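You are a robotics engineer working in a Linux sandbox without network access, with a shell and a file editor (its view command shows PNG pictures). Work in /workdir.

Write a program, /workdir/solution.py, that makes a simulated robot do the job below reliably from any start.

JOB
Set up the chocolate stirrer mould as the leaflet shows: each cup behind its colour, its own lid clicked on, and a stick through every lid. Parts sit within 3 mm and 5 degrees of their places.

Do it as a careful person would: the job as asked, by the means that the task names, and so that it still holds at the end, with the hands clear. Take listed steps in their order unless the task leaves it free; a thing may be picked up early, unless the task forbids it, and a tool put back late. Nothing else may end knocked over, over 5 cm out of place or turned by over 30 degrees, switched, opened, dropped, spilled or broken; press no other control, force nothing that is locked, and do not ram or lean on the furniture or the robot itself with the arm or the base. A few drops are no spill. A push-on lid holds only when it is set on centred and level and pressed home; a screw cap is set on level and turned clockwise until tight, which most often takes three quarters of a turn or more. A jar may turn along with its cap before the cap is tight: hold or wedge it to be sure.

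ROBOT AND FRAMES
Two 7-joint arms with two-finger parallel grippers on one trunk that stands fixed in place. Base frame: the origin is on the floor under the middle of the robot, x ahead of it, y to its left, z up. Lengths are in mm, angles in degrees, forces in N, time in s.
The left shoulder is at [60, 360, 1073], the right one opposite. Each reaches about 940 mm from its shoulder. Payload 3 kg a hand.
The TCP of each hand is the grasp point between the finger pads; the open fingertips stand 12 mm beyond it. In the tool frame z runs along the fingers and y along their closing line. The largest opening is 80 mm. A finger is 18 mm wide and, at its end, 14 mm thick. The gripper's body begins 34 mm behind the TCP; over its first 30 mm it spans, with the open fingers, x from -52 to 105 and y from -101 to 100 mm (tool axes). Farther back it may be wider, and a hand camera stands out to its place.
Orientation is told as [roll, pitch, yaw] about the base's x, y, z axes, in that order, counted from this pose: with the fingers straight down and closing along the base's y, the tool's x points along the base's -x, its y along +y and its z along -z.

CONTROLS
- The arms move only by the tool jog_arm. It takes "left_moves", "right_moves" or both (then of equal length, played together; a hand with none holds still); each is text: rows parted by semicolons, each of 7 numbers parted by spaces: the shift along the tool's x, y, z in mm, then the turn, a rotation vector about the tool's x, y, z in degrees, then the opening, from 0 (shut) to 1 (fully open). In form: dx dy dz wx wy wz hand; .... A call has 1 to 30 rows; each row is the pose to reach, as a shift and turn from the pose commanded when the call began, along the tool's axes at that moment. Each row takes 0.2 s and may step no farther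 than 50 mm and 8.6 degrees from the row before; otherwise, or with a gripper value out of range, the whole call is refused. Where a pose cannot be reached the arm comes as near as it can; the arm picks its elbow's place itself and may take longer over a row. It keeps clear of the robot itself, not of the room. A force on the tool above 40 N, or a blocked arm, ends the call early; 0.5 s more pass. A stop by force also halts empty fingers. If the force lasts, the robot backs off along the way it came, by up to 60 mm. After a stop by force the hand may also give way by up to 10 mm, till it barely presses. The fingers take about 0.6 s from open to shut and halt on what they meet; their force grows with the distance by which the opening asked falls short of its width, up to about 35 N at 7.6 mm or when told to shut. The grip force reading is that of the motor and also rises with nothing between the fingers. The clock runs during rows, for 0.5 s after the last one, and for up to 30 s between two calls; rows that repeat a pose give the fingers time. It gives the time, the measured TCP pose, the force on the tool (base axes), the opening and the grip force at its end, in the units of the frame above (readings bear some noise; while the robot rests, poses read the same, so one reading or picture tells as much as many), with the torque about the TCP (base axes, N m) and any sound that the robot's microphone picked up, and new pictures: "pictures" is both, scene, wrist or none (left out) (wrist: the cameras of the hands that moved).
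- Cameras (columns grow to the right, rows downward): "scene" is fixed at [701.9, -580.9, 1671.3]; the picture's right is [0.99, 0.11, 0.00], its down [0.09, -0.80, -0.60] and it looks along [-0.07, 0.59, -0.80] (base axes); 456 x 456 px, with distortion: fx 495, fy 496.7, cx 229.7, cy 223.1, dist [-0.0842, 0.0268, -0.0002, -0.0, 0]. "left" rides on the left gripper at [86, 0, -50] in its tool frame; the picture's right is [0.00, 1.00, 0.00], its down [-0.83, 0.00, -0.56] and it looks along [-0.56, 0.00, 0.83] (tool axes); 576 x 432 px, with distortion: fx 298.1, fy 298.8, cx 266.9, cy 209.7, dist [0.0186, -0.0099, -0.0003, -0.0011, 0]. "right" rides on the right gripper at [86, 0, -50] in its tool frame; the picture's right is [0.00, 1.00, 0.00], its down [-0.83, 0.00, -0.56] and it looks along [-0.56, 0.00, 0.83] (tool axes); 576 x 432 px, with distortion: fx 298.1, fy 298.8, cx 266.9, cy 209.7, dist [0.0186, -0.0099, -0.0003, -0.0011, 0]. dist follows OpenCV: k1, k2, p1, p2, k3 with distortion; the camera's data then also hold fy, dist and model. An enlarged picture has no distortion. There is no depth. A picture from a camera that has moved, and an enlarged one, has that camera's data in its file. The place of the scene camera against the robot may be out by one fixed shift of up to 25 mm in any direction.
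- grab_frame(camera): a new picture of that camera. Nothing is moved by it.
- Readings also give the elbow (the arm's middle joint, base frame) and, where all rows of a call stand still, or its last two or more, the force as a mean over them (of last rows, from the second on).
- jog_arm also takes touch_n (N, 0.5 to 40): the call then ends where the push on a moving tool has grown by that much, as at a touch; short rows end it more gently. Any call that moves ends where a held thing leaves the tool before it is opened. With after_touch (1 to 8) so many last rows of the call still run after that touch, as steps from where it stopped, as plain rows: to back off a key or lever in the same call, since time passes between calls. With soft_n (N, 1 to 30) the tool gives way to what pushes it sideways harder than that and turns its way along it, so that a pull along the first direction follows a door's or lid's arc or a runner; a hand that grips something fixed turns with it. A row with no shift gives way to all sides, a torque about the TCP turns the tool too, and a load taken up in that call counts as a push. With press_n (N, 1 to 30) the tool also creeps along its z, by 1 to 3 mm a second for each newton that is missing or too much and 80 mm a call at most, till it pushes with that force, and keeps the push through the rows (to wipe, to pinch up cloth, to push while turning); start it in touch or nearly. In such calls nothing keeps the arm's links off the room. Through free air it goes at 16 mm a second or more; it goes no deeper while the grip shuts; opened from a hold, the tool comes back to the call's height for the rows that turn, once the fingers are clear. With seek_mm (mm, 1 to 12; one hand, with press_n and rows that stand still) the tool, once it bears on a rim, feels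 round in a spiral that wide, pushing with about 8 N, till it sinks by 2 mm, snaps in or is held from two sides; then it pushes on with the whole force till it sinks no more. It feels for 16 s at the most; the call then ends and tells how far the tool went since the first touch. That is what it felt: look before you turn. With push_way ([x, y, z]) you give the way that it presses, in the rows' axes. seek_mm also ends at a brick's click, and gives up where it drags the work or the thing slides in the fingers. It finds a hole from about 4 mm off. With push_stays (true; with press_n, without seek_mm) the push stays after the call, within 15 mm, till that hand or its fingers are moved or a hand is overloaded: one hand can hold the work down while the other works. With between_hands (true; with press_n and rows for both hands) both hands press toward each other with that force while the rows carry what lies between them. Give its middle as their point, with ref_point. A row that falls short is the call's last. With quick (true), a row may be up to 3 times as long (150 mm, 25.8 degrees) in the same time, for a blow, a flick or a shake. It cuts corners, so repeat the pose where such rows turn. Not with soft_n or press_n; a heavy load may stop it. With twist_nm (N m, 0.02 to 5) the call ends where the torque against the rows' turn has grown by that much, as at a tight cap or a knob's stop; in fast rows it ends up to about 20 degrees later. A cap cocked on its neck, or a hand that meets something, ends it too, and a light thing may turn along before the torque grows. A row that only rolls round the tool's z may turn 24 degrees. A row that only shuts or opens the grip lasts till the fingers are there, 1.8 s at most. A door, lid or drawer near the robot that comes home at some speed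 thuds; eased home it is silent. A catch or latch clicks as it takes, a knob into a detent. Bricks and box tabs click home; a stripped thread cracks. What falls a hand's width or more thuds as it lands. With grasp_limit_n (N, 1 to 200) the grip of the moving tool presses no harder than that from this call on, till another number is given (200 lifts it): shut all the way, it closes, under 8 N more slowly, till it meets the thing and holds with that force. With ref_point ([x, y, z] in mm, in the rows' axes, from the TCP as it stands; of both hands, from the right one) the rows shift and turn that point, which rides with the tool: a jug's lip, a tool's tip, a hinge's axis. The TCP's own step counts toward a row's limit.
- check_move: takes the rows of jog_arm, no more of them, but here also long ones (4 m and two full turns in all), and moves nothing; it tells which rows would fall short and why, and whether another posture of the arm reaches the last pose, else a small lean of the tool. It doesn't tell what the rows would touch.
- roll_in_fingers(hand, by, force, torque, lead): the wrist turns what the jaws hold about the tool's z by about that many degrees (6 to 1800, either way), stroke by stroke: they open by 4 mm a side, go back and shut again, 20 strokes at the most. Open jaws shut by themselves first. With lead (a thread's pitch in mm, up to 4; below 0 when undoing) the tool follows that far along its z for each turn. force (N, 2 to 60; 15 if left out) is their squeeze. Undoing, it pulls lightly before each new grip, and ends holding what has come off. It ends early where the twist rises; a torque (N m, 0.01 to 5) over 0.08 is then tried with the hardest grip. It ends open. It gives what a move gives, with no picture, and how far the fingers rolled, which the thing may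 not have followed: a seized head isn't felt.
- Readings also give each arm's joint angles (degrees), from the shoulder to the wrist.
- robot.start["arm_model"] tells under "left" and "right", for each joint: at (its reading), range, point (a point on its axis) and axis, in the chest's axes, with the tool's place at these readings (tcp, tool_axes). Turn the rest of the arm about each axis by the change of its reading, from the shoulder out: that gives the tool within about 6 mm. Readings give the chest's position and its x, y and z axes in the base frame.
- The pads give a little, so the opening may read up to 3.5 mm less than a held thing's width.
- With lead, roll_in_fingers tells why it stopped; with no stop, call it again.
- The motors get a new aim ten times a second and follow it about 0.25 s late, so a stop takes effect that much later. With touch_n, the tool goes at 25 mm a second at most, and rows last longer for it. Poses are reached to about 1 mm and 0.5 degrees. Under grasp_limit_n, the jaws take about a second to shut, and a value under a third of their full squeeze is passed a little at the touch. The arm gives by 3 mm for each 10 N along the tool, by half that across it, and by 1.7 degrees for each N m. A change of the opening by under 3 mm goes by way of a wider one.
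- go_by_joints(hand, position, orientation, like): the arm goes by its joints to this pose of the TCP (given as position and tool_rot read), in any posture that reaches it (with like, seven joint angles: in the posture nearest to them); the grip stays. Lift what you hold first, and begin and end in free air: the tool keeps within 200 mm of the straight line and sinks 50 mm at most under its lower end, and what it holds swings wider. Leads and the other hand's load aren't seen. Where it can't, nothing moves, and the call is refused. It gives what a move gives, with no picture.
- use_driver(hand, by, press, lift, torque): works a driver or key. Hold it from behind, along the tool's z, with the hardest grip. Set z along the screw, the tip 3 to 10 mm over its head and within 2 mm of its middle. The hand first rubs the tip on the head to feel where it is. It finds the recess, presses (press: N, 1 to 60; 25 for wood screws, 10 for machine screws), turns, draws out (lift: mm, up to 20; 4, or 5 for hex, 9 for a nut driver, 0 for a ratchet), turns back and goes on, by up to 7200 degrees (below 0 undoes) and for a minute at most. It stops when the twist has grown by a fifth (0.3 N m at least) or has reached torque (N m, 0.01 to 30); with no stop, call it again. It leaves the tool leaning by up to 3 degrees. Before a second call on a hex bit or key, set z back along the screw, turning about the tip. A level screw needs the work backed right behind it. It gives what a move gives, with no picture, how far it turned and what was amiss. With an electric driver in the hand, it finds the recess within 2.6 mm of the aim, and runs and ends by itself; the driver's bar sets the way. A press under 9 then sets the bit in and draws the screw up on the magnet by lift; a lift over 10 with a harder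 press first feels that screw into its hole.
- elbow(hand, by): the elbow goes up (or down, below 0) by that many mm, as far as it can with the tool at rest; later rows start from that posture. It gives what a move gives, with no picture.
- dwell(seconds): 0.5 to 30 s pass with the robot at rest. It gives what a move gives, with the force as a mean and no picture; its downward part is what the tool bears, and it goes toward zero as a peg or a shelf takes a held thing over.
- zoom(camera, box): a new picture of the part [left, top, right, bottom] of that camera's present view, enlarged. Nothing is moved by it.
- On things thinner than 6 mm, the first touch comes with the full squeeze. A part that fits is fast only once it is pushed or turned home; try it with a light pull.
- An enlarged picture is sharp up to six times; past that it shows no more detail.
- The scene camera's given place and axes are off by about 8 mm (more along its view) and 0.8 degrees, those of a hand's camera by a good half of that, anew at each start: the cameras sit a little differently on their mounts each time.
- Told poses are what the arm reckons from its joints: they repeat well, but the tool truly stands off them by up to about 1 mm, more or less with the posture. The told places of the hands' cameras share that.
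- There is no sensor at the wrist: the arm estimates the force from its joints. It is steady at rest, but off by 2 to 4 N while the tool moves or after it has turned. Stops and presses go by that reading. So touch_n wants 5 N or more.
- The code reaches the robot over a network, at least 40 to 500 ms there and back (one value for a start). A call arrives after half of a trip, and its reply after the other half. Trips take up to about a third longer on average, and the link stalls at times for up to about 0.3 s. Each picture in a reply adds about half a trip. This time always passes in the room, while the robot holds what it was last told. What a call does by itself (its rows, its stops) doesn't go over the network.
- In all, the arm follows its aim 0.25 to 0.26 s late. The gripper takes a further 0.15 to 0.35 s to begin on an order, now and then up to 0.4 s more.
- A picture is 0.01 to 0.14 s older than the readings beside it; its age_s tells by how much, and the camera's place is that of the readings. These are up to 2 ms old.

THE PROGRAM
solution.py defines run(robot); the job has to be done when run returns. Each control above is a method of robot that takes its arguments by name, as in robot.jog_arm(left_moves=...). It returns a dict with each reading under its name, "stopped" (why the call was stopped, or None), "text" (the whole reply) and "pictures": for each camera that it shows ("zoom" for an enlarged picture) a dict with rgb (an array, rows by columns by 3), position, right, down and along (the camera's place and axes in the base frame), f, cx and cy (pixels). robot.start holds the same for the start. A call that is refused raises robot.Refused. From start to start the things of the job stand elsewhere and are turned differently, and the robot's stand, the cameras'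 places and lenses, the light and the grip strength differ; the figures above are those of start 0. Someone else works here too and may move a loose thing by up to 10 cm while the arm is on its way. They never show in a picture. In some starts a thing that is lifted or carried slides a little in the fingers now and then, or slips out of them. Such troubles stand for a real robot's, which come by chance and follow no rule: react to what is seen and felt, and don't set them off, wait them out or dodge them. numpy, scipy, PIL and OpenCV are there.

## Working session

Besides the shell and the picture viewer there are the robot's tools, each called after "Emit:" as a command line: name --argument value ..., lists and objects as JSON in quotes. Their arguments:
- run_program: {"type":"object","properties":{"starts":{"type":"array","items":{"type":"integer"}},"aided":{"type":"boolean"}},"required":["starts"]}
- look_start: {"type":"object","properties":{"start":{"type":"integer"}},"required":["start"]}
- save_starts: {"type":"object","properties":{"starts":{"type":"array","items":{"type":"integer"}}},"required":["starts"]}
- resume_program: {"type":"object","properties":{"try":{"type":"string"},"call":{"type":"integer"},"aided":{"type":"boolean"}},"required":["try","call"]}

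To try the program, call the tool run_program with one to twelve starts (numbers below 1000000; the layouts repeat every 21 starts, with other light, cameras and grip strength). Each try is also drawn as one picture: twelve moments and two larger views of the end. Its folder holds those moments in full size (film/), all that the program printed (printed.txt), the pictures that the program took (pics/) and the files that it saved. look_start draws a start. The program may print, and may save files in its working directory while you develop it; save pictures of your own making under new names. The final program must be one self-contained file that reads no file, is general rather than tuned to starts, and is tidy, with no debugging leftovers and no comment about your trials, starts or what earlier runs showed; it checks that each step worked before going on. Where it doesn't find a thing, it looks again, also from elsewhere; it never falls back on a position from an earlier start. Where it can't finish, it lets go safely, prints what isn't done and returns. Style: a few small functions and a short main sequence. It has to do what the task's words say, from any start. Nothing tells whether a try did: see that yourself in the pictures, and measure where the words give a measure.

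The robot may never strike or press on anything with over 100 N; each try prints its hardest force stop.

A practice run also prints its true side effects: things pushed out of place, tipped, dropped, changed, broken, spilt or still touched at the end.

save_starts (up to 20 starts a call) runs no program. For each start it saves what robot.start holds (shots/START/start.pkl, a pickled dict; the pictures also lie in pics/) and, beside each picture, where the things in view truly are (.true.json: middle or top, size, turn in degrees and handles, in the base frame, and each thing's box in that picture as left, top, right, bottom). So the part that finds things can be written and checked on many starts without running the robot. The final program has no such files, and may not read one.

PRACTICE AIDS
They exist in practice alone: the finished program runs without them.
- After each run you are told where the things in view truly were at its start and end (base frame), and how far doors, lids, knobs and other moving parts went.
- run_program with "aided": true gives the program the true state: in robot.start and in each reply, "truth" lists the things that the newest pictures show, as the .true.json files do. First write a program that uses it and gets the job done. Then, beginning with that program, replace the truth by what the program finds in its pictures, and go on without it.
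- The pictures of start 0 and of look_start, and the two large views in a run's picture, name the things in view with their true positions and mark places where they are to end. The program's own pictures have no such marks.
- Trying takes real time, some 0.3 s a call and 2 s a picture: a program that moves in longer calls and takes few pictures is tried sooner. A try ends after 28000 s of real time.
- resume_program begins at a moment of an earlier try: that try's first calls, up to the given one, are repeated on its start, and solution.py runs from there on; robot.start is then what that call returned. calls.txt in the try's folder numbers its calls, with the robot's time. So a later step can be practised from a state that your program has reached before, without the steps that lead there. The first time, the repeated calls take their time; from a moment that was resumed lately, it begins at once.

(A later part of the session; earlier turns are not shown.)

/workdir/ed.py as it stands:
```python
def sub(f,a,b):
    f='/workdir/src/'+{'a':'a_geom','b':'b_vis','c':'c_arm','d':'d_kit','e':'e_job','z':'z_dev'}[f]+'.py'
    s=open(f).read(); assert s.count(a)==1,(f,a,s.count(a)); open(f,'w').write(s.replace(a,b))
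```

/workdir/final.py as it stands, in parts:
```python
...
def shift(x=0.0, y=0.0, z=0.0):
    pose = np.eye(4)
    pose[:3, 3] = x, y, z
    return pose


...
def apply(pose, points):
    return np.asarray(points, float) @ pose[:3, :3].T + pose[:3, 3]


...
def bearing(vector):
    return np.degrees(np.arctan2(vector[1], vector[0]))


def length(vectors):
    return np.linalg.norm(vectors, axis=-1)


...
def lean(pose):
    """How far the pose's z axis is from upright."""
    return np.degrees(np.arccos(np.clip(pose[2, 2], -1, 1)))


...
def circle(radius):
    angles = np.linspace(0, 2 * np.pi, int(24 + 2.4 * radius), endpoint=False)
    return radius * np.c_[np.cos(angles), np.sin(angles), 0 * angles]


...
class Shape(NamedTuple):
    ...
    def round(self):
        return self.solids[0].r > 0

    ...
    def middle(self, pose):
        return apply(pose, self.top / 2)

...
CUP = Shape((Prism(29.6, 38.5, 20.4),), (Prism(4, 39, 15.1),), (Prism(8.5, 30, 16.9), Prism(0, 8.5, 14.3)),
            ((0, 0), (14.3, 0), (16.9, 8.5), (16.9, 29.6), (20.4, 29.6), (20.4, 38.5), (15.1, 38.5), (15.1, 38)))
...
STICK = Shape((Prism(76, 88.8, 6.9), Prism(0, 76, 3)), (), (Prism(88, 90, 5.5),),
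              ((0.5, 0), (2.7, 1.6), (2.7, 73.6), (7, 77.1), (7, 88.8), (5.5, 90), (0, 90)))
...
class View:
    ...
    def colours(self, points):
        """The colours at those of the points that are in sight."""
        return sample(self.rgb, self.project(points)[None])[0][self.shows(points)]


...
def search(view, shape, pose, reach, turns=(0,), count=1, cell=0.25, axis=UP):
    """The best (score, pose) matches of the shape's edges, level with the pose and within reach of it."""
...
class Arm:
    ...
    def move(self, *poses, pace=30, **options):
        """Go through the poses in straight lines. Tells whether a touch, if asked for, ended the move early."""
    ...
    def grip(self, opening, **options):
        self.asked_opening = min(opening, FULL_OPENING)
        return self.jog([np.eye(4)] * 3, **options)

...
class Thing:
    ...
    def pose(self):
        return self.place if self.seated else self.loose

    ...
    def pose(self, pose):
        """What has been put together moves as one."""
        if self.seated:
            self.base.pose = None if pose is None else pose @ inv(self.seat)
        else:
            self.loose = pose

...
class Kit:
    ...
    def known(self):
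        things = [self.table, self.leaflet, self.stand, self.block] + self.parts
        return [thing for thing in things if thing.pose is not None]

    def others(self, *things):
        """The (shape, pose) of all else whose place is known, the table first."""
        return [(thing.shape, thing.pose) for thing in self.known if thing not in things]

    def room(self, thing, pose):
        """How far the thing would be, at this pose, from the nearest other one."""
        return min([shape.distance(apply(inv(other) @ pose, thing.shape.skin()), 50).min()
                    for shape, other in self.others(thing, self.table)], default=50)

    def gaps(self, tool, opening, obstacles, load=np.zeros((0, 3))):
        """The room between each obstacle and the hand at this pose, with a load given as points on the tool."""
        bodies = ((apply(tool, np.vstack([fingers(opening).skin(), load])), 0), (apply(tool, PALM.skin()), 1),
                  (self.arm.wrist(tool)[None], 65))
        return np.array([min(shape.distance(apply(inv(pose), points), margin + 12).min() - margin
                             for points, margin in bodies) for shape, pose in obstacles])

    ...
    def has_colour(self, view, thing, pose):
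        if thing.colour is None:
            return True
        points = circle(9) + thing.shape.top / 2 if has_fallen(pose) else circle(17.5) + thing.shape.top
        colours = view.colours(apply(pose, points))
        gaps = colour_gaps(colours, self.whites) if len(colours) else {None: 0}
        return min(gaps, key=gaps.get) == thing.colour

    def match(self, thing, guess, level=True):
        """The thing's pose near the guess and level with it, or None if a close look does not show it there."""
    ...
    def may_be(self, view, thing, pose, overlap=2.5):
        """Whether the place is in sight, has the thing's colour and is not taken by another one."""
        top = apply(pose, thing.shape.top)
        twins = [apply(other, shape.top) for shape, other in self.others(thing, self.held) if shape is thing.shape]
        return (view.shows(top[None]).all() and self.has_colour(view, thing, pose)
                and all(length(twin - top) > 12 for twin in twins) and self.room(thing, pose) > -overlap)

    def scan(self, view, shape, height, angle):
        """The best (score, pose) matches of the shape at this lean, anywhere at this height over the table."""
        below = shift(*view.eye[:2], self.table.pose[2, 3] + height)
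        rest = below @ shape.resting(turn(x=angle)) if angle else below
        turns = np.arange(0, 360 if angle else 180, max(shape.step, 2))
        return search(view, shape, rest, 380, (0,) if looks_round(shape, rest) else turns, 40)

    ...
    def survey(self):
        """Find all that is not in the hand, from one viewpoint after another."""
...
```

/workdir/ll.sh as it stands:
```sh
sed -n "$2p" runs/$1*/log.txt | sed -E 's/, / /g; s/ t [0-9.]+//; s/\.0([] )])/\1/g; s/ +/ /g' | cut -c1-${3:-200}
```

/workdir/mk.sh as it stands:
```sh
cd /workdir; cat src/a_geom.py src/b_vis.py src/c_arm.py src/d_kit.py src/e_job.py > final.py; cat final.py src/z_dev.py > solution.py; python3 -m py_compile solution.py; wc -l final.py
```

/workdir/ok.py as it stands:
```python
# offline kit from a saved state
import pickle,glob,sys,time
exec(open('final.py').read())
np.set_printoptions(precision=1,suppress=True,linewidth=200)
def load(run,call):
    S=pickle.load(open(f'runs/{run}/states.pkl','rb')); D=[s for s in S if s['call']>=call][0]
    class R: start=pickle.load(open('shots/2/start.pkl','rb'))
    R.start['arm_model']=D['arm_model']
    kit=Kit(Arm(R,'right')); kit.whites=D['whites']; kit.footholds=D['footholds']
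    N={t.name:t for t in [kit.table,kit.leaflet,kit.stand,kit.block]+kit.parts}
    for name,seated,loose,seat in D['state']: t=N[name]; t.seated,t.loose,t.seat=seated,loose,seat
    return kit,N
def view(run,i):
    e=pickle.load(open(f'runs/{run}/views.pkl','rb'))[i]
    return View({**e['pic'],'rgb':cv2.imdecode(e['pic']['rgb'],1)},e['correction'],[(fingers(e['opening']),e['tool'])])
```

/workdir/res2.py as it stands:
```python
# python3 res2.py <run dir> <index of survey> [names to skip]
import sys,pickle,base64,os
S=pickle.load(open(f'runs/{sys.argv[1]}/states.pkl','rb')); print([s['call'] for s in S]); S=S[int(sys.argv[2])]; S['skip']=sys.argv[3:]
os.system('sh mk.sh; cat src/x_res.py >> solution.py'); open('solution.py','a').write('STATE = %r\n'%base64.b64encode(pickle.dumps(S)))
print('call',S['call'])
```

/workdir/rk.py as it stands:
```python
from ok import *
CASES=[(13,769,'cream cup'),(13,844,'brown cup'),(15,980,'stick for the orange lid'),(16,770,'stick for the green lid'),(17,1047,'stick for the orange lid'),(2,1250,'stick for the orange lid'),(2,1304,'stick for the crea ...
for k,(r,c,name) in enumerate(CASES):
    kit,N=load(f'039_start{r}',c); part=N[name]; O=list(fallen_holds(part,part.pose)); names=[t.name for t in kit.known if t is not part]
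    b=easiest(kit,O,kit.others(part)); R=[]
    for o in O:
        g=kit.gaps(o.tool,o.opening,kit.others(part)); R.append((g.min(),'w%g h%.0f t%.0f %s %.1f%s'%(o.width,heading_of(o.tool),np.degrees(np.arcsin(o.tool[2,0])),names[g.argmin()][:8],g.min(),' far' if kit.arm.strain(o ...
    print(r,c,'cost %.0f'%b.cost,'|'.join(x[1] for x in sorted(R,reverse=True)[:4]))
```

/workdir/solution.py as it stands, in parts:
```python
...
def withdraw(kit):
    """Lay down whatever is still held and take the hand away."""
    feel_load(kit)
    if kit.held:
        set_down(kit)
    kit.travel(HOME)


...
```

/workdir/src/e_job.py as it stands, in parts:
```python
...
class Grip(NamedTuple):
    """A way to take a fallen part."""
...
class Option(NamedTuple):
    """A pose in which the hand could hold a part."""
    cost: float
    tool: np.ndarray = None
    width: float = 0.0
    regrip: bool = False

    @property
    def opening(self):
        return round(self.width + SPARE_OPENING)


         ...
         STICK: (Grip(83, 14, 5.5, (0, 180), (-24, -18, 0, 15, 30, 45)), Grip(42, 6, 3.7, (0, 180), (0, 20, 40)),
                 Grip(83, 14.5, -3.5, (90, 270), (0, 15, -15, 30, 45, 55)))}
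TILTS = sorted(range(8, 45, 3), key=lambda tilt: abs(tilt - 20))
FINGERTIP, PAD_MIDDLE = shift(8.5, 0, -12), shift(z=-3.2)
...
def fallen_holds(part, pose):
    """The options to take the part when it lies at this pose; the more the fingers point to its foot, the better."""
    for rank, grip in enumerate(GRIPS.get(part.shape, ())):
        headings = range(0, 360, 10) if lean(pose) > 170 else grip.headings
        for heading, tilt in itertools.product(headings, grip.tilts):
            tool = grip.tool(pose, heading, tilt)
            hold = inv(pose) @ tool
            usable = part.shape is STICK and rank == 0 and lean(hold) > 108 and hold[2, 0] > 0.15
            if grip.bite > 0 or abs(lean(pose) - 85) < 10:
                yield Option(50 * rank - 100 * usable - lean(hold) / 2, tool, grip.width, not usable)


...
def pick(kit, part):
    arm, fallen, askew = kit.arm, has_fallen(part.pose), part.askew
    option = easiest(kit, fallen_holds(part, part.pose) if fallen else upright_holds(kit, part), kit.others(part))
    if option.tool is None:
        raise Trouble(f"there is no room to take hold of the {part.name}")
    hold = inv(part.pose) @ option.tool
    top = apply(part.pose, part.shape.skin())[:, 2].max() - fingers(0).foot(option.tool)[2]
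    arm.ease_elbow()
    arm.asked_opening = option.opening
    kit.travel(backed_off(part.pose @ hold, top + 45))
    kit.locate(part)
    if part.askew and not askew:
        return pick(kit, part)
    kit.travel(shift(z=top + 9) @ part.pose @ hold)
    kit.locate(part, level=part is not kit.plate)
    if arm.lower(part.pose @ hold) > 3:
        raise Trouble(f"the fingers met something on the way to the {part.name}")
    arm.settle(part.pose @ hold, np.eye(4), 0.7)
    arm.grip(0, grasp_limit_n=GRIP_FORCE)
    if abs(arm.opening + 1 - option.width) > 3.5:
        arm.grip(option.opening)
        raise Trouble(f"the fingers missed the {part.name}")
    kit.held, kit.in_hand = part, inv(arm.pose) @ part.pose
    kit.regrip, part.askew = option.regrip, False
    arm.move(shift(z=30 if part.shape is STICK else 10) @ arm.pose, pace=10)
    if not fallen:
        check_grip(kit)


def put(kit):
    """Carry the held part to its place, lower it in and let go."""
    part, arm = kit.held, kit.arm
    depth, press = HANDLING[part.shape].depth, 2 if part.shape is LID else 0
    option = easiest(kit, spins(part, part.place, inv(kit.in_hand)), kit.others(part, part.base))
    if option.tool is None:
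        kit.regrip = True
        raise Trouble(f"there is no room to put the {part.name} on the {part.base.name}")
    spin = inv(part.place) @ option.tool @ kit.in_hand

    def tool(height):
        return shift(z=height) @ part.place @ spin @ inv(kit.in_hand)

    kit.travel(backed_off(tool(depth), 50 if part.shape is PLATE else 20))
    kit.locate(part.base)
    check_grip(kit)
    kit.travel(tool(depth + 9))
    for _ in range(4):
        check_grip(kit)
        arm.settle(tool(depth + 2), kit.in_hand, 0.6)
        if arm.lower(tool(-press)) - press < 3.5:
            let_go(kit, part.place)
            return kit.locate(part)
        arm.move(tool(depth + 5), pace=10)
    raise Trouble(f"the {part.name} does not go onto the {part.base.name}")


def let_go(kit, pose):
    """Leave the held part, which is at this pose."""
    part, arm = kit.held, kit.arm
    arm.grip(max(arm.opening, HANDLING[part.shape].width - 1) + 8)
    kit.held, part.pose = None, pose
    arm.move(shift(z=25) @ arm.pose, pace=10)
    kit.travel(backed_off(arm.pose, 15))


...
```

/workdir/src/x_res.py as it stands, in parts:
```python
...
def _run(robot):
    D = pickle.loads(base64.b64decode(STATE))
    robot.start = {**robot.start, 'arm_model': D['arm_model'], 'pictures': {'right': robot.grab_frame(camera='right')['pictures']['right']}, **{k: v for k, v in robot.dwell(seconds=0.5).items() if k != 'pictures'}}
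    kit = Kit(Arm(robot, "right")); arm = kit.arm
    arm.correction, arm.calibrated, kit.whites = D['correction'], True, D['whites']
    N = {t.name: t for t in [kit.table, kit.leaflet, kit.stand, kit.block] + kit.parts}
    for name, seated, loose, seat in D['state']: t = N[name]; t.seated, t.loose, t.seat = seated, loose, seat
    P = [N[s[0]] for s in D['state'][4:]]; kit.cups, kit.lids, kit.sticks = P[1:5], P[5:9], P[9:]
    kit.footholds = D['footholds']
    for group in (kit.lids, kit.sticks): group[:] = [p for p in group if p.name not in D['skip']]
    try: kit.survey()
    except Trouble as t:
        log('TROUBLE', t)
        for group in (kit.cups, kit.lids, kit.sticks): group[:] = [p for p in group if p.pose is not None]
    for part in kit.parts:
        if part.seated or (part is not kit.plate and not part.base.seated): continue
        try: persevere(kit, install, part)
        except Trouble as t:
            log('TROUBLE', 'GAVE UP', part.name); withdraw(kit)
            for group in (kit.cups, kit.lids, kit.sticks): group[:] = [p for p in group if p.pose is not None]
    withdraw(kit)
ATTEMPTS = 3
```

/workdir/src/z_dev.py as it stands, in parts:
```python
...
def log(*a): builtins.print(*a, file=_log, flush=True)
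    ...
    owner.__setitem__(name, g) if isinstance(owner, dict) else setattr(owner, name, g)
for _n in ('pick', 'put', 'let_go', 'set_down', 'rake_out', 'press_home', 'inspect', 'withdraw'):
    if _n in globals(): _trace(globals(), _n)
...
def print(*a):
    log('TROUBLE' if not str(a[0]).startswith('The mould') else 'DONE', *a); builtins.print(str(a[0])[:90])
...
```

```bash
cd /workdir && grep -n "STICK" runs/039_start2/log.txt | awk -F: '$1>1515 && $1<1560' | sed -E 's/ +/ /g' | grep "lean 8" | cut -c1-110; cat runs/039*/log.txt | grep -E "match v[0-9]+ STICK.*lean 8" | sed -E 's/.* su ([0-9.]+)\/.*/\1/' | awk '{h[int($1*20)/20]++}END{for(k in h)print k,h[k]}' | sort -n | tr '\n' ';'
```

```text
1523: match v544 STICK [ 587.6 -262.7 852.9] d [-0.6 -0.4 -0. ] lean 87.0 su 0.44/0.35 n2
1527: match v548 STICK [378.2 -54.4 852.9] d [-1.5 -0.8 -0. ] lean 86.9 su 0.34/0.33 n2
1528: match v549 STICK [ 529.5 -205.2 852.9] d [ 1. -1.7 0. ] lean 87.1 su 0.45/0.44 n2
1529: match v550 STICK [421.2 93.5 852.9] d [-0.2 2.6 0. ] lean 87.1 su 0.40/0.40 n2
1530: match v551 STICK [470. 150.2 852.9] d [-3.7 2.6 0. ] lean 86.9 su 0.42/0.38 n2
1534: match v555 STICK [ 761.6 -115.5 852.9] d [ 6.7 2.7 -0. ] lean 87.4 su 0.34/0.23 n2
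1535: match v556 STICK [818.7 52.9 852.9] d [0. 0. 0.] lean 87.0 su 0.00/0.00 n2
1539: match v560 STICK [597.1 11.1 852.9] d [13.1 12.2 0. ] lean 87.0 su 0.67/0.34 n2
1552: match v567 STICK [597.1 10.4 852.9] d [-0. -0.6 0. ] lean 87.0 su 0.57/0.57 n2
0 4;0.15 3;0.2 8;0.25 14;0.3 11;0.35 6;0.4 25;0.45 11;0.5 6;0.55 4;0.6 6;0.65 10;0.7 4;0.75 6;0.8 17;0.85 13;0.9 6;0.95 9;
```

```bash
cd /workdir && python3 - <<'E'
import glob,re,numpy as np
T_,F_=[],[]
for f in glob.glob('runs/039*/log.txt')+glob.glob('runs/03[0-5]*/log.txt'):
    L=open(f).read().split('\n'); T=[x for l in L if l.strip().startswith('TRUTH stick [') for x in eval(l[l.index('['):])]; T=np.array([t[:2] for t in T if t[4]>60] or [(0,0)]); cur=''
    for l in L:
        if l.startswith('>'): cur=l.split()[1]
        m=re.match(r'\s+match v\d+ STICK \[(.*?)\].*lean 8.* su ([\d.]+)',l)
        if m and cur=='survey':
            p=np.array(m[1].split(),float)[:2]; d=abs(np.linalg.norm(T-p,axis=1)-45).min()
            (T_ if d<4 else F_).append(float(m[2]))
print('true?',sorted(x for x in T_ if x>.5)); print('false?',sorted(x for x in F_ if x>.5))
E
```

```text
true? [0.54, 0.56, 0.57, 0.59, 0.6, 0.6, 0.6, 0.6, 0.61, 0.62, 0.62, 0.62, 0.62, 0.63, 0.63, 0.63, 0.63, 0.63, 0.63, 0.64, 0.65, 0.65, 0.66, 0.67, 0.67, 0.68, 0.68, 0.72, 0.72, 0.73, 0.73, 0.75, 0.75, 0.75, 0.76, 0.76, 0.78, 0.8, 0.8, 0.8, 0.81, 0.81, 0.82, 0.82, 0.82, 0.82, 0.83, 0.83, 0.83, 0.84, 0.84, 0.84, 0.84, 0.84, 0.84, 0.84, 0.85, 0.85, 0.86, 0.86, 0.86, 0.87, 0.87, 0.87, 0.88, 0.88, 0.89, 0.9, 0.9, 0.9, 0.91, 0.91, 0.92, 0.95, 0.95]
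false? [0.51, 0.51, 0.52, 0.52, 0.55, 0.55, 0.55, 0.55, 0.57, 0.59, 0.62, 0.63, 0.64, 0.65, 0.65, 0.65, 0.67, 0.68, 0.68, 0.71, 0.73, 0.78, 0.79, 0.79, 0.79, 0.8, 0.8, 0.8, 0.81, 0.81, 0.81, 0.81, 0.81, 0.81, 0.81, 0.81, 0.81, 0.81, 0.82, 0.82, 0.82, 0.82, 0.82, 0.82, 0.82, 0.82, 0.83, 0.83, 0.83, 0.83, 0.83, 0.83, 0.83, 0.83, 0.83, 0.83, 0.84, 0.84, 0.84, 0.84, 0.84, 0.85, 0.85, 0.85, 0.85, 0.87, 0.87, 0.87, 0.92]
```

```bash
cd /workdir && python3 - <<'E'
from ed import sub
sub('d', "else 0.66", "else 0.7")
E
python3 res2.py 039_start17 13 "cream lid" "stick for the brown lid"
```

```text
1263 final.py
[4, 76, 114, 180, 245, 281, 479, 694, 756, 827, 902, 974, 1035, 1047, 1056, 1084]
call 1047
```

Emit:
resume_program --try "039_start17" --call 1047 --aided true

```text
start 17: the program ran to its end; ended at 1698 s after 61 calls; force stops 0; side effects: none; picture: runs/040_start17/film.png
truly, at the start (base frame, mm): mould stand middle [773.0, 48.0, 878.0], turned -43.0 degrees; four-hole plate middle [675.0, 4.0, 855.0], turned -47.0 degrees; brown mould cup middle [600.0, -23.0, 869.0], turned -49.0 degrees; wooden stirrer stick middle [600.0, 222.0, 901.0], turned -49.0 degrees; cream mould cup middle [510.0, 83.0, 869.0], turned -71.0 degrees; wooden stirrer stick middle [632.0, 186.0, 901.0], turned -49.0 degrees; orange mould cup middle [647.0, -95.0, 869.0], turned -49.0 degrees; wooden stirrer stick middle [567.0, 193.0, 901.0], turned -49.0 degrees; green mould cup middle [546.0, 26.0, 869.0], turned -41.0 degrees; wooden stirrer stick middle [599.0, 157.0, 901.0], turned -49.0 degrees; brown mould lid middle [804.0, -160.0, 857.0], turned 130.0 degrees; cream mould lid middle [878.0, -104.0, 857.0], turned -162.0 degrees; orange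 mould lid middle [691.0, -167.0, 857.0], turned -126.0 degrees; green mould lid middle [758.0, -212.0, 857.0], turned -50.0 degrees; stick block middle [600.0, 189.0, 864.0], turned -49.0 degrees; leaflet middle [871.0, 164.0, 983.0], turned -45.0 degrees
truly, at the end (base frame, mm): mould stand middle [773.0, 48.0, 878.0], turned -43.0 degrees; four-hole plate middle [773.0, 48.0, 895.0], turned -43.0 degrees; brown mould cup middle [720.0, 97.0, 889.0], turned -70.0 degrees; wooden stirrer stick middle [826.0, 0.0, 919.0], turned -84.0 degrees; cream mould cup middle [586.0, 120.0, 868.0], turned 11.0 degrees; wooden stirrer stick middle [632.0, 186.0, 901.0], turned -48.0 degrees; orange mould cup middle [791.0, 32.0, 889.0], turned -90.0 degrees; wooden stirrer stick middle [710.0, 53.0, 855.0], turned -124.0 degrees; green mould cup middle [826.0, 0.0, 889.0], turned -163.0 degrees; wooden stirrer stick middle [791.0, 32.0, 919.0], turned -67.0 degrees; brown mould lid middle [720.0, 97.0, 910.0], turned 137.0 degrees; cream mould lid middle [878.0, -104.0, 857.0], turned -162.0 degrees; orange mould lid middle [791.0, 32.0, 910.0], turned -173.0 degrees; green mould lid middle [826.0, 0.0, 910.0], turned -55.0 degrees; stick block middle [600.0, 189.0, 864.0], turned -48.0 degrees; leaflet middle [871.0, 164.0, 983.0], turned -45.0 degrees
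Setback: stopped in row 3 (right hand): the held thing left the tool; the commanded pose i
```

```bash
cd /workdir && python3 rs.py '040*'
```

```text
== runs/040_start17
stick orange: pick c54 h44 t30 w14.5; 20:!stopped in row 3 (right hand): the held thing le @710 53 855 0 87; @710 53 855 0 87 pick c0 h45 t20 w14; 
```

```bash
cd /workdir && sh ll.sh 040 1,21 140 | grep -v "^ \[" | tail -16; python3 sv.py '040*' 2 5 6
```

```text
 match v4 STICK [677.7 79.1 852.2] d [ 0.2 0. -0.1] lean 87.1 su 0.81/0.81 n2
 match v5 STICK [631.1 181.2 855.4] d [ 0.2 0.3 -0. ] lean 0.2 su 0.79/0.79 n2
table 849.5
> pick stick for the orange lid cpu 5
PLAN pick cost 54 heading 44 tilt 30 roll 0 w 14.5 regrip 1 gaps [ 5.8 7.8 12. ]
 #10 jog [696.2 -16.4 923.8] [-0.4 29.9 -136.6] F [-2.2 0.9 0.1] op 25.6 q [-22 50 55 103 -61 26 -160] 
 match v6 STICK [677.8 82.3 852.6] d [0.1 3.3 0.2] lean 87 su 0.97/0.66 n2
 #13 jog [729.3 16.8 887.6] [0.3 30.2 -136.6] F [-3.3 1.5 -1.9] op 25.6 q [-13 58 50 91 -63 27 -160] 
 match v7 STICK [677.9 82.3 852.3] d [ 0.2 -0.1 -0. ] lean 87.1 su 0.88/0.86 n2
 #16 jog [729.7 16.7 870.8] [-0.2 29.9 -136.9] F [1.8 -1.1 -0.7] op 25.3 q [-12 60 49 90 -63 26 -160] {'touch_n': 10} 
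 #17 jog [728.8 16.7 870.1] [0.1 30.1 -136.4] F [0.1 0.3 0.1] op 25.3 q [-12 59 48 90 -64 26 -160] 
 #19 jog [728.6 16.7 870.6] [-0.1 30.3 -136.4] F [1 -0.7 1.6] op 14.1 q [-12 60 48 90 -64 26 -161] {'grasp_limit_n': 12} 
 TRUTH stick [(710 51 855 0 87)]
 #20 jog [729 16.5 881.4] [-0.2 30.2 -136.5] F [0.6 -0.5 -0.1] op 0 q [-13 59 49 91 -63 26 -161] {'stopped': 'stopped in row 3 (right hand):
 TRUTH stick [(710 53 855 0 87)]
TROUBLE Setback: stopped in row 3 (right hand): the held thing left the tool; the commanded pose is now the measured one
```

```bash
cd /workdir && python3 - <<'E'
from ed import sub
sub('e', '''    regrip: bool = False

''', '''    regrip: bool = False
    lifts: bool = True      # whether the hold would bear the part

''')
sub('e', '''                yield Option(50 * rank - 100 * usable - lean(hold) / 2, tool, grip.width, not usable)''',
'''                cost = 50 * rank - 100 * usable - lean(hold) / 2
                yield Option(cost, tool, grip.width, not usable, grip.bite > 0 or part.shape is CUP)''')
sub('e', '''    kit.regrip, part.askew = option.regrip, False
''', '''    kit.regrip, part.askew = option.regrip, False
    if not option.lifts:
        return drag_out(kit)
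''')
sub('e', '''def put(kit):
''', '''def drag_out(kit):
    """Draw the held part along the table toward its open middle, as far as the hand has room."""
    arm, obstacles = kit.arm, kit.others(kit.held)
    way = np.mean(kit.footholds, axis=0) - arm.pose[:2, 3]
    path = [shift(*way * share) @ arm.pose for share in np.linspace(0.1, 1, 10)]
    arm.move(*itertools.takewhile(lambda tool: kit.gaps(tool, 24, obstacles).min() > 0.5, path), touch_n=10)
    let_go(kit, None)
    kit.survey()


def put(kit):
''')
sub('e', '"""Leave the held part, which is at this pose."""', '"""Leave the held part, which is at this pose if that is known."""')
sub('z', "'set_down', 'rake_out', 'press_home'", "'set_down', 'drag_out', 'press_home'")
E
python3 res2.py 039_start17 13 "cream lid" "stick for the brown lid"
```

```text
1277 final.py
[4, 76, 114, 180, 245, 281, 479, 694, 756, 827, 902, 974, 1035, 1047, 1056, 1084]
call 1047
```

Emit:
resume_program --try "039_start17" --call 1047 --aided true

```text
start 17: the program ran to its end; ended at 1727 s after 83 calls; force stops 0; side effects: none; picture: runs/041_start17/film.png
truly, at the start (base frame, mm): mould stand middle [773.0, 48.0, 878.0], turned -43.0 degrees; four-hole plate middle [675.0, 4.0, 855.0], turned -47.0 degrees; brown mould cup middle [600.0, -23.0, 869.0], turned -49.0 degrees; wooden stirrer stick middle [600.0, 222.0, 901.0], turned -49.0 degrees; cream mould cup middle [510.0, 83.0, 869.0], turned -71.0 degrees; wooden stirrer stick middle [632.0, 186.0, 901.0], turned -49.0 degrees; orange mould cup middle [647.0, -95.0, 869.0], turned -49.0 degrees; wooden stirrer stick middle [567.0, 193.0, 901.0], turned -49.0 degrees; green mould cup middle [546.0, 26.0, 869.0], turned -41.0 degrees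; wooden stirrer stick middle [599.0, 157.0, 901.0], turned -49.0 degrees; brown mould lid middle [804.0, -160.0, 857.0], turned 130.0 degrees; cream mould lid middle [878.0, -104.0, 857.0], turned -162.0 degrees; orange mould lid middle [691.0, -167.0, 857.0], turned -126.0 degrees; green mould lid middle [758.0, -212.0, 857.0], turned -50.0 degrees; stick block middle [600.0, 189.0, 864.0], turned -49.0 degrees; leaflet middle [871.0, 164.0, 983.0], turned -45.0 degrees
truly, at the end (base frame, mm): mould stand middle [774.0, 49.0, 878.0], turned -43.0 degrees; four-hole plate middle [774.0, 49.0, 895.0], turned -43.0 degrees; brown mould cup middle [721.0, 98.0, 889.0], turned -70.0 degrees; wooden stirrer stick middle [826.0, 1.0, 919.0], turned -85.0 degrees; cream mould cup middle [586.0, 120.0, 868.0], turned 11.0 degrees; wooden stirrer stick middle [632.0, 186.0, 901.0], turned -49.0 degrees; orange mould cup middle [793.0, 32.0, 889.0], turned -89.0 degrees; wooden stirrer stick middle [708.0, 61.0, 855.0], turned -131.0 degrees; green mould cup middle [827.0, 0.0, 889.0], turned -163.0 degrees; wooden stirrer stick middle [793.0, 32.0, 919.0], turned -67.0 degrees; brown mould lid middle [721.0, 98.0, 910.0], turned 137.0 degrees; cream mould lid middle [878.0, -104.0, 857.0], turned -162.0 degrees; orange mould lid middle [793.0, 32.0, 910.0], turned -172.0 degrees; green mould lid middle [827.0, 0.0, 910.0], turned -55.0 degrees; stick block middle [599.0, 190.0, 864.0], turned -49.0 degrees; leaflet middle [871.0, 164.0, 983.0], turned -45.0 degrees
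Setback: the fingers missed the stick for the orange lid
```

```bash
cd /workdir && python3 rs.py '041*'; sh ll.sh 041 15,26 140
```

```text
== runs/041_start17
stick orange: pick c54 h44 t30 w14.5; 20:!the fingers missed the stick for the orange lid @712 53 855 0 87; @712 53 855 0 87 pick c69 h48 t45 w14.5; @708 61 855 0 87 pick c0 h45 t20 w14; 
 #16 jog [729 17.7 870.6] [0 30.1 -136.5] F [1.2 -1.1 -0.8] op 25.3 q [-12 60 49 90 -64 26 -160] {'touch_n': 10} 
 #17 jog [728.8 17.4 869.8] [0 30.1 -136.4] F [-0.1 -1.4 0.6] op 25.3 q [-12 60 48 90 -64 26 -160] 
 #19 jog [729.3 17 870.6] [-0.1 30.2 -136.5] F [-0.4 -0.3 1.9] op 0 q [-12 60 49 90 -64 26 -161] {'grasp_limit_n': 12} {'stopped': 'stopped 
 TRUTH stick [(712 52 856 0 89)]
 #20 jog [729.4 16.9 870.6] [-0.1 30.2 -136.5] F [0.5 0.7 0.7] op 24 q [-12 60 48 90 -64 26 -161] 
 TRUTH stick [(712 53 855 0 87)]
TROUBLE Setback: the fingers missed the stick for the orange lid
> survey cpu 5
 #22 jog [696.6 -14.6 1069.7] [-0.1 30.2 -136.5] F [0.7 -1.1 0.2] op 24 q [-30 41 69 101 -47 38 -169] 
 #23 jog [620.1 -89.8 1190.3] [0.1 34.1 -154.8] F [0.5 -0.9 0.4] op 24 q [-73 25 106 118 -41 40 -152] 
 match v9 PLATE [772.6 45.6 888.8] d [ 0.1 0.3 -0.7] lean 0 su 0.92/0.92 n2
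 match v10 BLOCK [598.7 184.8 847.9] d [-0.3 1. -1.6] lean 0 su 0.90/0.90 n2
```

```bash
cd /workdir && python3 - <<'E'
from ed import sub
s=open('src/e_job.py').read()
a=s.index('def drag_out(kit):'); b=s.index('def put(kit):')
open('src/e_job.py','w').write(s[:a]+s[b:])
sub('e', "    lifts: bool = True      # whether the hold would bear the part\n", "")
sub('e', '''                cost = 50 * rank - 100 * usable - lean(hold) / 2
                yield Option(cost, tool, grip.width, not usable, grip.bite > 0 or part.shape is CUP)''', '''                yield Option(50 * rank - 100 * usable - lean(hold) / 2, tool, grip.width, not usable)''')
sub('e', '''    if not option.lifts:
        return drag_out(kit)
''', '')
sub('e', 'which is at this pose if that is known.', 'which is at this pose.')
sub('e', ''',
                 Grip(83, 14.5, -3.5, (90, 270), (0, 15, -15, 30, 45, 55)))}''', ')}')
E
sh mk.sh; sed -i 's/^for k,(r,c,name)/GRIPS[STICK]=(Grip(83, 14, 5.5, (-15,0,15,165,180,195), (-24, -18, 0, 15, 30, 45,55)),)+tuple(Grip(h, 6, 1.7+h*.052, (-20,0,20,160,180,200), (-20,0, 20, 40)) for h in (12,42,62))\nfor k,(r,c,name)/; s/\[:4\]))/[:2]))/' rk.py; python3 rk.py | tail -7
```

```text
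1262 final.py
15 980 cost 172 w6 h-224 t20 stick bl 1.9|w6 h-44 t-20 stand -1.0
16 770 cost inf w14 h-238 t15 table 1.6 far|w14 h-223 t15 table 1.6 far
17 1047 cost inf w14 h-46 t0 plate -3.3|w14 h-226 t0 plate -3.3
2 1250 cost inf w14 h-55 t0 plate -3.3|w14 h-40 t0 plate -3.3
2 1304 cost 71 w6 h-32 t20 stick fo 0.8|w14 h-177 t-18 stick bl -1.6
3 1026 cost inf w14 h-126 t-24 stand -0.6|w14 h54 t30 stand -1.0
3 1080 cost inf w14 h-62 t0 plate -3.3|w14 h-242 t0 plate -3.3
```

```bash
cd /workdir && cat > res3.py <<'E'
# python3 res3.py run:index ... ; one harness for several resumes, which only handles the next part
import sys,pickle,base64,os
out=[]
for a in sys.argv[1:]:
    r,i=a.split(':'); S=pickle.load(open(f'runs/{r}/states.pkl','rb'))[int(i)]; S['skip']=[]
    S['t']=float([l for l in open(f'runs/{r}/calls.txt') if l.split()[0]==str(S['call'])][0].split()[1]); out.append(S); print(r,S['call'],S['t'])
os.system('sh mk.sh')
s=open('src/x_res.py').read().replace("D = pickle.loads(base64.b64decode(STATE))","D = min(pickle.loads(base64.b64decode(STATE)), key=lambda d: abs(d['t'] - robot.start['time_s']))").replace("    withdraw(kit)\nATT","        break\n    withdraw(kit)\ndef print(*a): log('TROUBLE', *a)\nATT")
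open('solution.py','a').write(s+'STATE = %r\n'%base64.b64encode(pickle.dumps(out)))
E
python3 res3.py 039_start13:1 039_start2:1 039_start17:4 039_start17:5 039_start13:21
```

```text
1262 final.py
039_start13 76 107.6
039_start2 83 152.3
039_start17 245 326.0
039_start17 281 370.4
039_start13 769 922.3
```

Emit:
resume_program --try "039_start13" --call 76 --aided true

```text
start 13: the program ran to its end; ended at 194 s after 54 calls; force stops 0; side effects: none; picture: runs/042_start13/film.png
truly, at the start (base frame, mm): mould stand middle [762.0, -33.0, 878.0], turned -49.0 degrees; four-hole plate middle [692.0, -103.0, 855.0], turned -45.0 degrees; brown mould cup middle [602.0, -120.0, 869.0], turned -42.0 degrees; wooden stirrer stick middle [554.0, 86.0, 901.0], turned -49.0 degrees; cream mould cup middle [499.0, -27.0, 869.0], turned 177.0 degrees; wooden stirrer stick middle [586.0, 50.0, 901.0], turned -49.0 degrees; orange mould cup middle [658.0, -170.0, 869.0], turned -18.0 degrees; wooden stirrer stick middle [521.0, 58.0, 901.0], turned -49.0 degrees; green mould cup middle [550.0, -71.0, 869.0], turned -50.0 degrees; wooden stirrer stick middle [552.0, 21.0, 901.0], turned -49.0 degrees; brown mould lid middle [810.0, -236.0, 857.0], turned -34.0 degrees; cream mould lid middle [930.0, -166.0, 857.0], turned -164.0 degrees; orange mould lid middle [719.0, -229.0, 857.0], turned -18.0 degrees; green mould lid middle [776.0, -309.0, 857.0], turned -26.0 degrees; stick block middle [553.0, 54.0, 864.0], turned -49.0 degrees; leaflet middle [843.0, 114.0, 983.0], turned -47.0 degrees
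truly, at the end (base frame, mm): mould stand middle [762.0, -33.0, 878.0], turned -49.0 degrees; four-hole plate middle [763.0, -33.0, 895.0], turned -49.0 degrees; brown mould cup middle [602.0, -120.0, 869.0], turned -42.0 degrees; wooden stirrer stick middle [554.0, 86.0, 901.0], turned -49.0 degrees; cream mould cup middle [499.0, -27.0, 869.0], turned 177.0 degrees; wooden stirrer stick middle [586.0, 50.0, 901.0], turned -49.0 degrees; orange mould cup middle [658.0, -170.0, 869.0], turned -18.0 degrees; wooden stirrer stick middle [521.0, 58.0, 901.0], turned -49.0 degrees; green mould cup middle [770.0, -147.0, 868.0], turned 157.0 degrees; wooden stirrer stick middle [552.0, 21.0, 901.0], turned -49.0 degrees; brown mould lid middle [810.0, -236.0, 857.0], turned -34.0 degrees; cream mould lid middle [930.0, -166.0, 857.0], turned -164.0 degrees; orange mould lid middle [719.0, -229.0, 857.0], turned -18.0 degrees; green mould lid middle [776.0, -309.0, 857.0], turned -26.0 degrees; stick block middle [553.0, 54.0, 864.0], turned -49.0 degrees; leaflet middle [843.0, 114.0, 983.0], turned -47.0 degrees
```

Emit:
resume_program --try "039_start2" --call 83 --aided true

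```text
start 2: the program ran to its end; ended at 414 s after 159 calls; force stops 0; side effects: none; picture: runs/043_start2/film.png
truly, at the start (base frame, mm): mould stand middle [680.0, -19.0, 878.0], turned -39.0 degrees; four-hole plate middle [617.0, -90.0, 855.0], turned -45.0 degrees; brown mould cup middle [533.0, -106.0, 869.0], turned -37.0 degrees; wooden stirrer stick middle [493.0, 130.0, 901.0], turned -44.0 degrees; cream mould cup middle [441.0, 41.0, 869.0], turned -53.0 degrees; wooden stirrer stick middle [528.0, 97.0, 901.0], turned -44.0 degrees; orange mould cup middle [593.0, -165.0, 869.0], turned 152.0 degrees; wooden stirrer stick middle [463.0, 98.0, 901.0], turned -44.0 degrees; green mould cup middle [437.0, -50.0, 869.0], turned -45.0 degrees; wooden stirrer stick middle [497.0, 65.0, 901.0], turned -44.0 degrees; brown mould lid middle [747.0, -227.0, 857.0], turned -50.0 degrees; cream mould lid middle [830.0, -200.0, 857.0], turned -35.0 degrees; orange mould lid middle [632.0, -233.0, 857.0], turned -47.0 degrees; green mould lid middle [685.0, -292.0, 857.0], turned -137.0 degrees; stick block middle [495.0, 97.0, 864.0], turned -44.0 degrees; leaflet middle [805.0, 85.0, 983.0], turned -44.0 degrees
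truly, at the end (base frame, mm): mould stand middle [680.0, -19.0, 878.0], turned -39.0 degrees; four-hole plate middle [680.0, -20.0, 895.0], turned -39.0 degrees; brown mould cup middle [533.0, -106.0, 869.0], turned -37.0 degrees; wooden stirrer stick middle [493.0, 130.0, 901.0], turned -44.0 degrees; cream mould cup middle [441.0, 41.0, 869.0], turned -53.0 degrees; wooden stirrer stick middle [528.0, 97.0, 901.0], turned -44.0 degrees; orange mould cup middle [593.0, -165.0, 869.0], turned 152.0 degrees; wooden stirrer stick middle [463.0, 98.0, 901.0], turned -44.0 degrees; green mould cup middle [737.0, -66.0, 889.0], turned 92.0 degrees; wooden stirrer stick middle [497.0, 65.0, 901.0], turned -44.0 degrees; brown mould lid middle [747.0, -227.0, 857.0], turned -50.0 degrees; cream mould lid middle [830.0, -200.0, 857.0], turned -35.0 degrees; orange mould lid middle [632.0, -233.0, 857.0], turned -47.0 degrees; green mould lid middle [685.0, -292.0, 857.0], turned -137.0 degrees; leaflet middle [805.0, 85.0, 983.0], turned -44.0 degrees; stick block middle [495.0, 97.0, 864.0], turned -44.0 degrees
```

Emit:
resume_program --try "039_start17" --call 245 --aided true

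```text
start 17: the program ran to its end; ended at 569 s after 208 calls; force stops 0; side effects: none; picture: runs/044_start17/film.png
truly, at the start (base frame, mm): mould stand middle [773.0, 48.0, 878.0], turned -43.0 degrees; four-hole plate middle [675.0, 4.0, 855.0], turned -47.0 degrees; brown mould cup middle [600.0, -23.0, 869.0], turned -49.0 degrees; wooden stirrer stick middle [600.0, 222.0, 901.0], turned -49.0 degrees; cream mould cup middle [510.0, 83.0, 869.0], turned -71.0 degrees; wooden stirrer stick middle [632.0, 186.0, 901.0], turned -49.0 degrees; orange mould cup middle [647.0, -95.0, 869.0], turned -49.0 degrees; wooden stirrer stick middle [567.0, 193.0, 901.0], turned -49.0 degrees; green mould cup middle [546.0, 26.0, 869.0], turned -41.0 degrees; wooden stirrer stick middle [599.0, 157.0, 901.0], turned -49.0 degrees; brown mould lid middle [804.0, -160.0, 857.0], turned 130.0 degrees; cream mould lid middle [878.0, -104.0, 857.0], turned -162.0 degrees; orange mould lid middle [691.0, -167.0, 857.0], turned -126.0 degrees; green mould lid middle [758.0, -212.0, 857.0], turned -50.0 degrees; stick block middle [600.0, 189.0, 864.0], turned -49.0 degrees; leaflet middle [871.0, 164.0, 983.0], turned -45.0 degrees
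truly, at the end (base frame, mm): mould stand middle [773.0, 48.0, 878.0], turned -43.0 degrees; four-hole plate middle [774.0, 48.0, 895.0], turned -42.0 degrees; brown mould cup middle [600.0, -23.0, 869.0], turned -49.0 degrees; wooden stirrer stick middle [600.0, 222.0, 901.0], turned -49.0 degrees; cream mould cup middle [756.0, 65.0, 889.0], turned 10.0 degrees; wooden stirrer stick middle [632.0, 186.0, 901.0], turned -49.0 degrees; orange mould cup middle [792.0, 32.0, 889.0], turned -90.0 degrees; wooden stirrer stick middle [567.0, 193.0, 901.0], turned -49.0 degrees; green mould cup middle [827.0, 0.0, 889.0], turned -163.0 degrees; wooden stirrer stick middle [599.0, 157.0, 901.0], turned -49.0 degrees; brown mould lid middle [804.0, -160.0, 857.0], turned 130.0 degrees; cream mould lid middle [878.0, -104.0, 857.0], turned -162.0 degrees; orange mould lid middle [691.0, -167.0, 857.0], turned -126.0 degrees; green mould lid middle [758.0, -212.0, 857.0], turned -50.0 degrees; stick block middle [600.0, 189.0, 864.0], turned -49.0 degrees; leaflet middle [871.0, 164.0, 983.0], turned -45.0 degrees
```

Emit:
resume_program --try "039_start17" --call 281 --aided true

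```text
start 17: the program ran to its end; ended at 807 s after 283 calls; force stops 0; side effects: none; picture: runs/045_start17/film.png
truly, at the start (base frame, mm): mould stand middle [773.0, 48.0, 878.0], turned -43.0 degrees; four-hole plate middle [675.0, 4.0, 855.0], turned -47.0 degrees; brown mould cup middle [600.0, -23.0, 869.0], turned -49.0 degrees; wooden stirrer stick middle [600.0, 222.0, 901.0], turned -49.0 degrees; cream mould cup middle [510.0, 83.0, 869.0], turned -71.0 degrees; wooden stirrer stick middle [632.0, 186.0, 901.0], turned -49.0 degrees; orange mould cup middle [647.0, -95.0, 869.0], turned -49.0 degrees; wooden stirrer stick middle [567.0, 193.0, 901.0], turned -49.0 degrees; green mould cup middle [546.0, 26.0, 869.0], turned -41.0 degrees; wooden stirrer stick middle [599.0, 157.0, 901.0], turned -49.0 degrees; brown mould lid middle [804.0, -160.0, 857.0], turned 130.0 degrees; cream mould lid middle [878.0, -104.0, 857.0], turned -162.0 degrees; orange mould lid middle [691.0, -167.0, 857.0], turned -126.0 degrees; green mould lid middle [758.0, -212.0, 857.0], turned -50.0 degrees; stick block middle [600.0, 189.0, 864.0], turned -49.0 degrees; leaflet middle [871.0, 164.0, 983.0], turned -45.0 degrees
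truly, at the end (base frame, mm): mould stand middle [773.0, 48.0, 878.0], turned -43.0 degrees; four-hole plate middle [774.0, 48.0, 895.0], turned -42.0 degrees; brown mould cup middle [721.0, 96.0, 889.0], turned -64.0 degrees; wooden stirrer stick middle [600.0, 222.0, 901.0], turned -49.0 degrees; cream mould cup middle [586.0, 120.0, 868.0], turned 11.0 degrees; wooden stirrer stick middle [632.0, 186.0, 901.0], turned -49.0 degrees; orange mould cup middle [792.0, 32.0, 889.0], turned -90.0 degrees; wooden stirrer stick middle [567.0, 193.0, 901.0], turned -49.0 degrees; green mould cup middle [827.0, -1.0, 889.0], turned -163.0 degrees; wooden stirrer stick middle [599.0, 157.0, 901.0], turned -49.0 degrees; brown mould lid middle [804.0, -160.0, 857.0], turned 130.0 degrees; cream mould lid middle [878.0, -104.0, 857.0], turned -162.0 degrees; orange mould lid middle [691.0, -167.0, 857.0], turned -126.0 degrees; green mould lid middle [758.0, -212.0, 857.0], turned -50.0 degrees; stick block middle [600.0, 189.0, 864.0], turned -49.0 degrees; leaflet middle [871.0, 164.0, 983.0], turned -45.0 degrees
```

```bash
cd /workdir && python3 rs.py '04[2-5]*' | sed 's/SD none; //g' | cut -c1-700; tail -qn1 runs/04[2-5]*/log.txt
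```

```text
== runs/042_start13
green cup: pick c-45 h20 t0 w33.8; SD c49 h-124 t-0 w40.4; 53:!the arm fell short of a pose @770 -147 868 0 81; 62:!GAVE UP green cup @770 -147 868 0 81; 
== runs/043_start2
green cup: pick c-15 h30 t30 w33.8; SD c9 h51 t-23 w40.4; @508 -25 869 0 81 pick c-63 h37 t30 w33.8; SD c9 h36 t-27 w40.4; @449 -43 869 0 0 pick c0 h39 t20 w40.4; 
== runs/044_start17
cream cup: pick c1 h49 t15 w9; 56:!the fingers missed the cream cup @586 120 868 0 81; @586 120 868 0 81 pick c1 h41 t15 w9; SD c45 h20 t0 w40.4; @688 -85 869 0 81 pick c-62 h-71 t45 w33.8; SD c4 h4 t-24 w40.4; @685 -69 869 0 0 pick c2 h24 t20 w40.4; 
== runs/045_start17169:!could not find the cream cup @; 
brown cup: 
cpu 21.770815202
cpu 65.421441303
cpu 74.686659126
cpu 315.916319599
```

```bash
cd /workdir && sh ll.sh 042 31,62 130 | grep -vE "match|TRUTH|^ \[|SD none|PLAN"; sh ll.sh 044 44,56 130; python3 - <<'E'
from ok import *
kit,N=load('039_start17',280); t=N['cream cup']; t.pose=None
v=view('039_start17',119)
for k,(sc,g) in enumerate(kit.scan(v,CUP,0,81)):
    if length(CUP.middle(g)[:2]-(586,116))<25 or k==39:
        pts=circle(9)+CUP.top/2; c=v.colours(apply(g,pts))
        print(k,'%.2f'%sc,CUP.middle(g),bearing(g[:3,2]),kit.has_colour(v,t,g),'%.1f'%kit.room(t,g))
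print(sum(kit.may_be(v,t,g) for _,g in kit.scan(v,CUP,0,81)))
E
```

```text
 #32 jog [742.6 -129.2 872] [-0.4 0.2 -160.5] F [-0.3 -0.6 -0.4] op 43.7 q [-20 60 56 81 -52 66 -156] 
 #34 jog [743.4 -128.8 872.9] [0.1 0 -160.9] F [-0.5 -0.5 1] op 43.7 q [-20 60 55 80 -52 66 -156] 
 #36 jog [743.4 -128.8 873] [0.1 0 -160.9] F [0.1 0.5 0.4] op 33.4 q [-20 60 55 80 -52 66 -156] {'grasp_limit_n': 12} 
 #37 jog [743.2 -128.9 882.9] [0.1 0 -160.9] F [0.7 -0.2 -1.7] op 33.4 q [-20 60 56 81 -51 67 -156] 
> set_down cpu 13
 #38 jog [766.9 -141.1 885.9] [-0.1 -0.1 56.3] F [-0.8 -3.2 -0.5] op 33.4 q [-7 52 35 76 -31 61 -24] 
 #39 jog [767 -141 873.3] [0 0 55.8] F [-0.3 1 0.7] op 33.4 q [-7 53 34 76 -31 60 -24] {'touch_n': 10} 
> let_go cpu 21
 #40 jog [767.1 -141 873.3] [0 0 55.3] F [-0.5 2.4 1.1] op 47.4 q [-7 53 34 76 -31 60 -23] 
 #41 jog [767.7 -141.2 898.1] [0 -0.1 55.3] F [-1 2.2 -0.1] op 47.4 q [-7 51 35 75 -30 62 -24] 
 #42 jog [793.6 -104 923] [0 0 55.3] F [0.6 1.6 0.4] op 47.4 q [1 58 33 58 -29 72 -25] 
> survey cpu 21
 #43 jog [805 -84.4 1006.4] [-0.2 -0.3 55.4] F [-0.4 1.1 0.1] op 47.4 q [13 66 27 26 -24 90 -31] 
 #44 jog [804.3 -84.7 1008.2] [-0.1 -0.2 55.3] F [0 2 1.3] op 47.4 q [14 63 19 30 -17 88 -32] 
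TROUBLE Setback: the arm fell short of a pose
> survey cpu 21
 #46 jog [804.9 -84.5 1009] [-0.2 -0.3 55.3] F [-0.6 2.5 -0.6] op 47.4 q [15 65 19 26 -17 90 -32] 
 #47 jog [804.3 -83.9 1009.9] [-0.2 -0.2 55.3] F [-0.3 2.7 -2.3] op 47.4 q [15 65 18 26 -17 90 -32] 
TROUBLE Setback: the arm fell short of a pose
> survey cpu 22
 #49 jog [803.8 -83.7 1010.9] [-0.1 -0.2 55.3] F [0.3 2.6 -0.4] op 47.4 q [15 63 17 29 -15 89 -32] 
 #50 jog [803.7 -83 1013.3] [-0.2 -0.3 55.3] F [0 0.7 0.7] op 47.4 q [16 64 16 27 -15 89 -32] 
TROUBLE Setback: the arm fell short of a pose
PLAN pick cost 1 heading 49 tilt 15 roll 0 w 9 regrip 1 gaps [12. 12. 12.]
 #46 jog [520.2 0.2 1229.8] [0.2 34.1 -134.9] F [-1.6 1.3 1] op 80 q [-8 -18 41 122 27 41 -205] 
 #47 go_ [520.4 -0 1229.4] [0.4 34.1 -134.6] F [-1.1 1.8 -1.7] op 80 q [-68 35 118 120 -43 47 -159] 
 #48 jog [524.9 72.4 949.9] [-0.3 15.2 -130.9] F [-0.7 0.8 0.5] op 18.9 q [-17 36 64 116 -48 40 -156] 
 match v39 CUP [584.7 92.5 865.6] d [-1.1 3. 0.7] lean 81.3 su 0.99/0.50 n2
 #51 jog [554.4 107.9 913.6] [0 14.8 -130.3] F [-1.7 1.5 2.4] op 18.9 q [-6 45 56 105 -52 41 -155] 
 match v40 CUP [585.3 92.6 865.6] d [0.6 0.1 0.8] lean 81.3 su 0.97/0.96 n2
 #54 jog [554.9 108.7 899.2] [0 14.8 -130.3] F [0 -0.9 -0.9] op 18.9 q [-5 46 54 105 -54 40 -154] {'touch_n': 10} 
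 #55 jog [554.5 108.4 898.4] [0.2 15.5 -130.2] F [1.2 -2.1 -1.6] op 18.9 q [-5 46 54 106 -54 39 -154] 
 TRUTH cream cup [(576 110 869 0 81)]
 TRUTH cream cup [(586 120 868 0 81)]
 #57 jog [554.6 108.3 898.4] [0.2 15.5 -130.2] F [0.2 -1.8 -1.9] op 0 q [-5 46 54 106 -54 39 -154] {'grasp_limit_n': 12} 
 #58 jog [554.6 108.3 898.4] [0.2 15.5 -130.2] F [0 -1.2 -2.2] op 19 q [-5 46 54 106 -54 39 -154] 
10 0.41 [582.  106.2 867.8] -131.3334744381261 True 8.2
39 0.36 [698.4  65.4 867.8] 48.905921398765535 False -3.8
10
```

```bash
cd /workdir && python3 - <<'E'
from ok import *
kit,N=load('039_start17',280); t=N['cream cup']; t.pose=None
V=pickle.load(open('runs/045_start17/views.pkl','rb'))
for i in [i for i,e in enumerate(V) if e['pic']['f']<310 and e['tool'] is not None][:4]:
    v=view('045_start17',i); G=[(sc,g) for sc,g in kit.scan(v,CUP,0,81)]; n=0
    print('view',i,v.eye)
    for k,(sc,g) in enumerate(G):
        ok=kit.may_be(v,t,g); n+=ok
        if length(CUP.middle(g)[:2]-(586,116))<25:
            t0=time.time(); s2,g2=search(v,CUP,g,15,np.arange(0,360,CUP.step))[0]
            print('  ',k,n,ok,'%.2f'%sc,CUP.middle(g),round(bearing(g[:3,2])),'%.1f'%kit.room(t,g),'->','%.2f'%s2,CUP.middle(g2),round(bearing(g2[:3,2])),'%.1f'%kit.room(t,g2),'%.1fs'%(time.time()-t0))
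E
```

```text
view 1 [ 655.2  -73.5 1283. ]
   14 4 True 0.39 [582.  106.5 867.8] -131 7.9 -> 0.51 [585.8 116.  867.8] 130 -1.8 0.2s
view 30 [ 546.9   27.6 1263.5]
   0 0 False 0.45 [585.3 118.8 867.8] 131 -3.1 -> 0.60 [586.2 118.8 867.8] 131 -3.8 0.3s
view 49 [ 727.6 -220.  1242.7]
view 69 [ 554.7 -164.4 1263.4]
   0 1 True 0.40 [577.5 103.2 867.8] -131 13.3 -> 0.51 [584.6 114.8 867.8] 130 -0.2 0.3s
```

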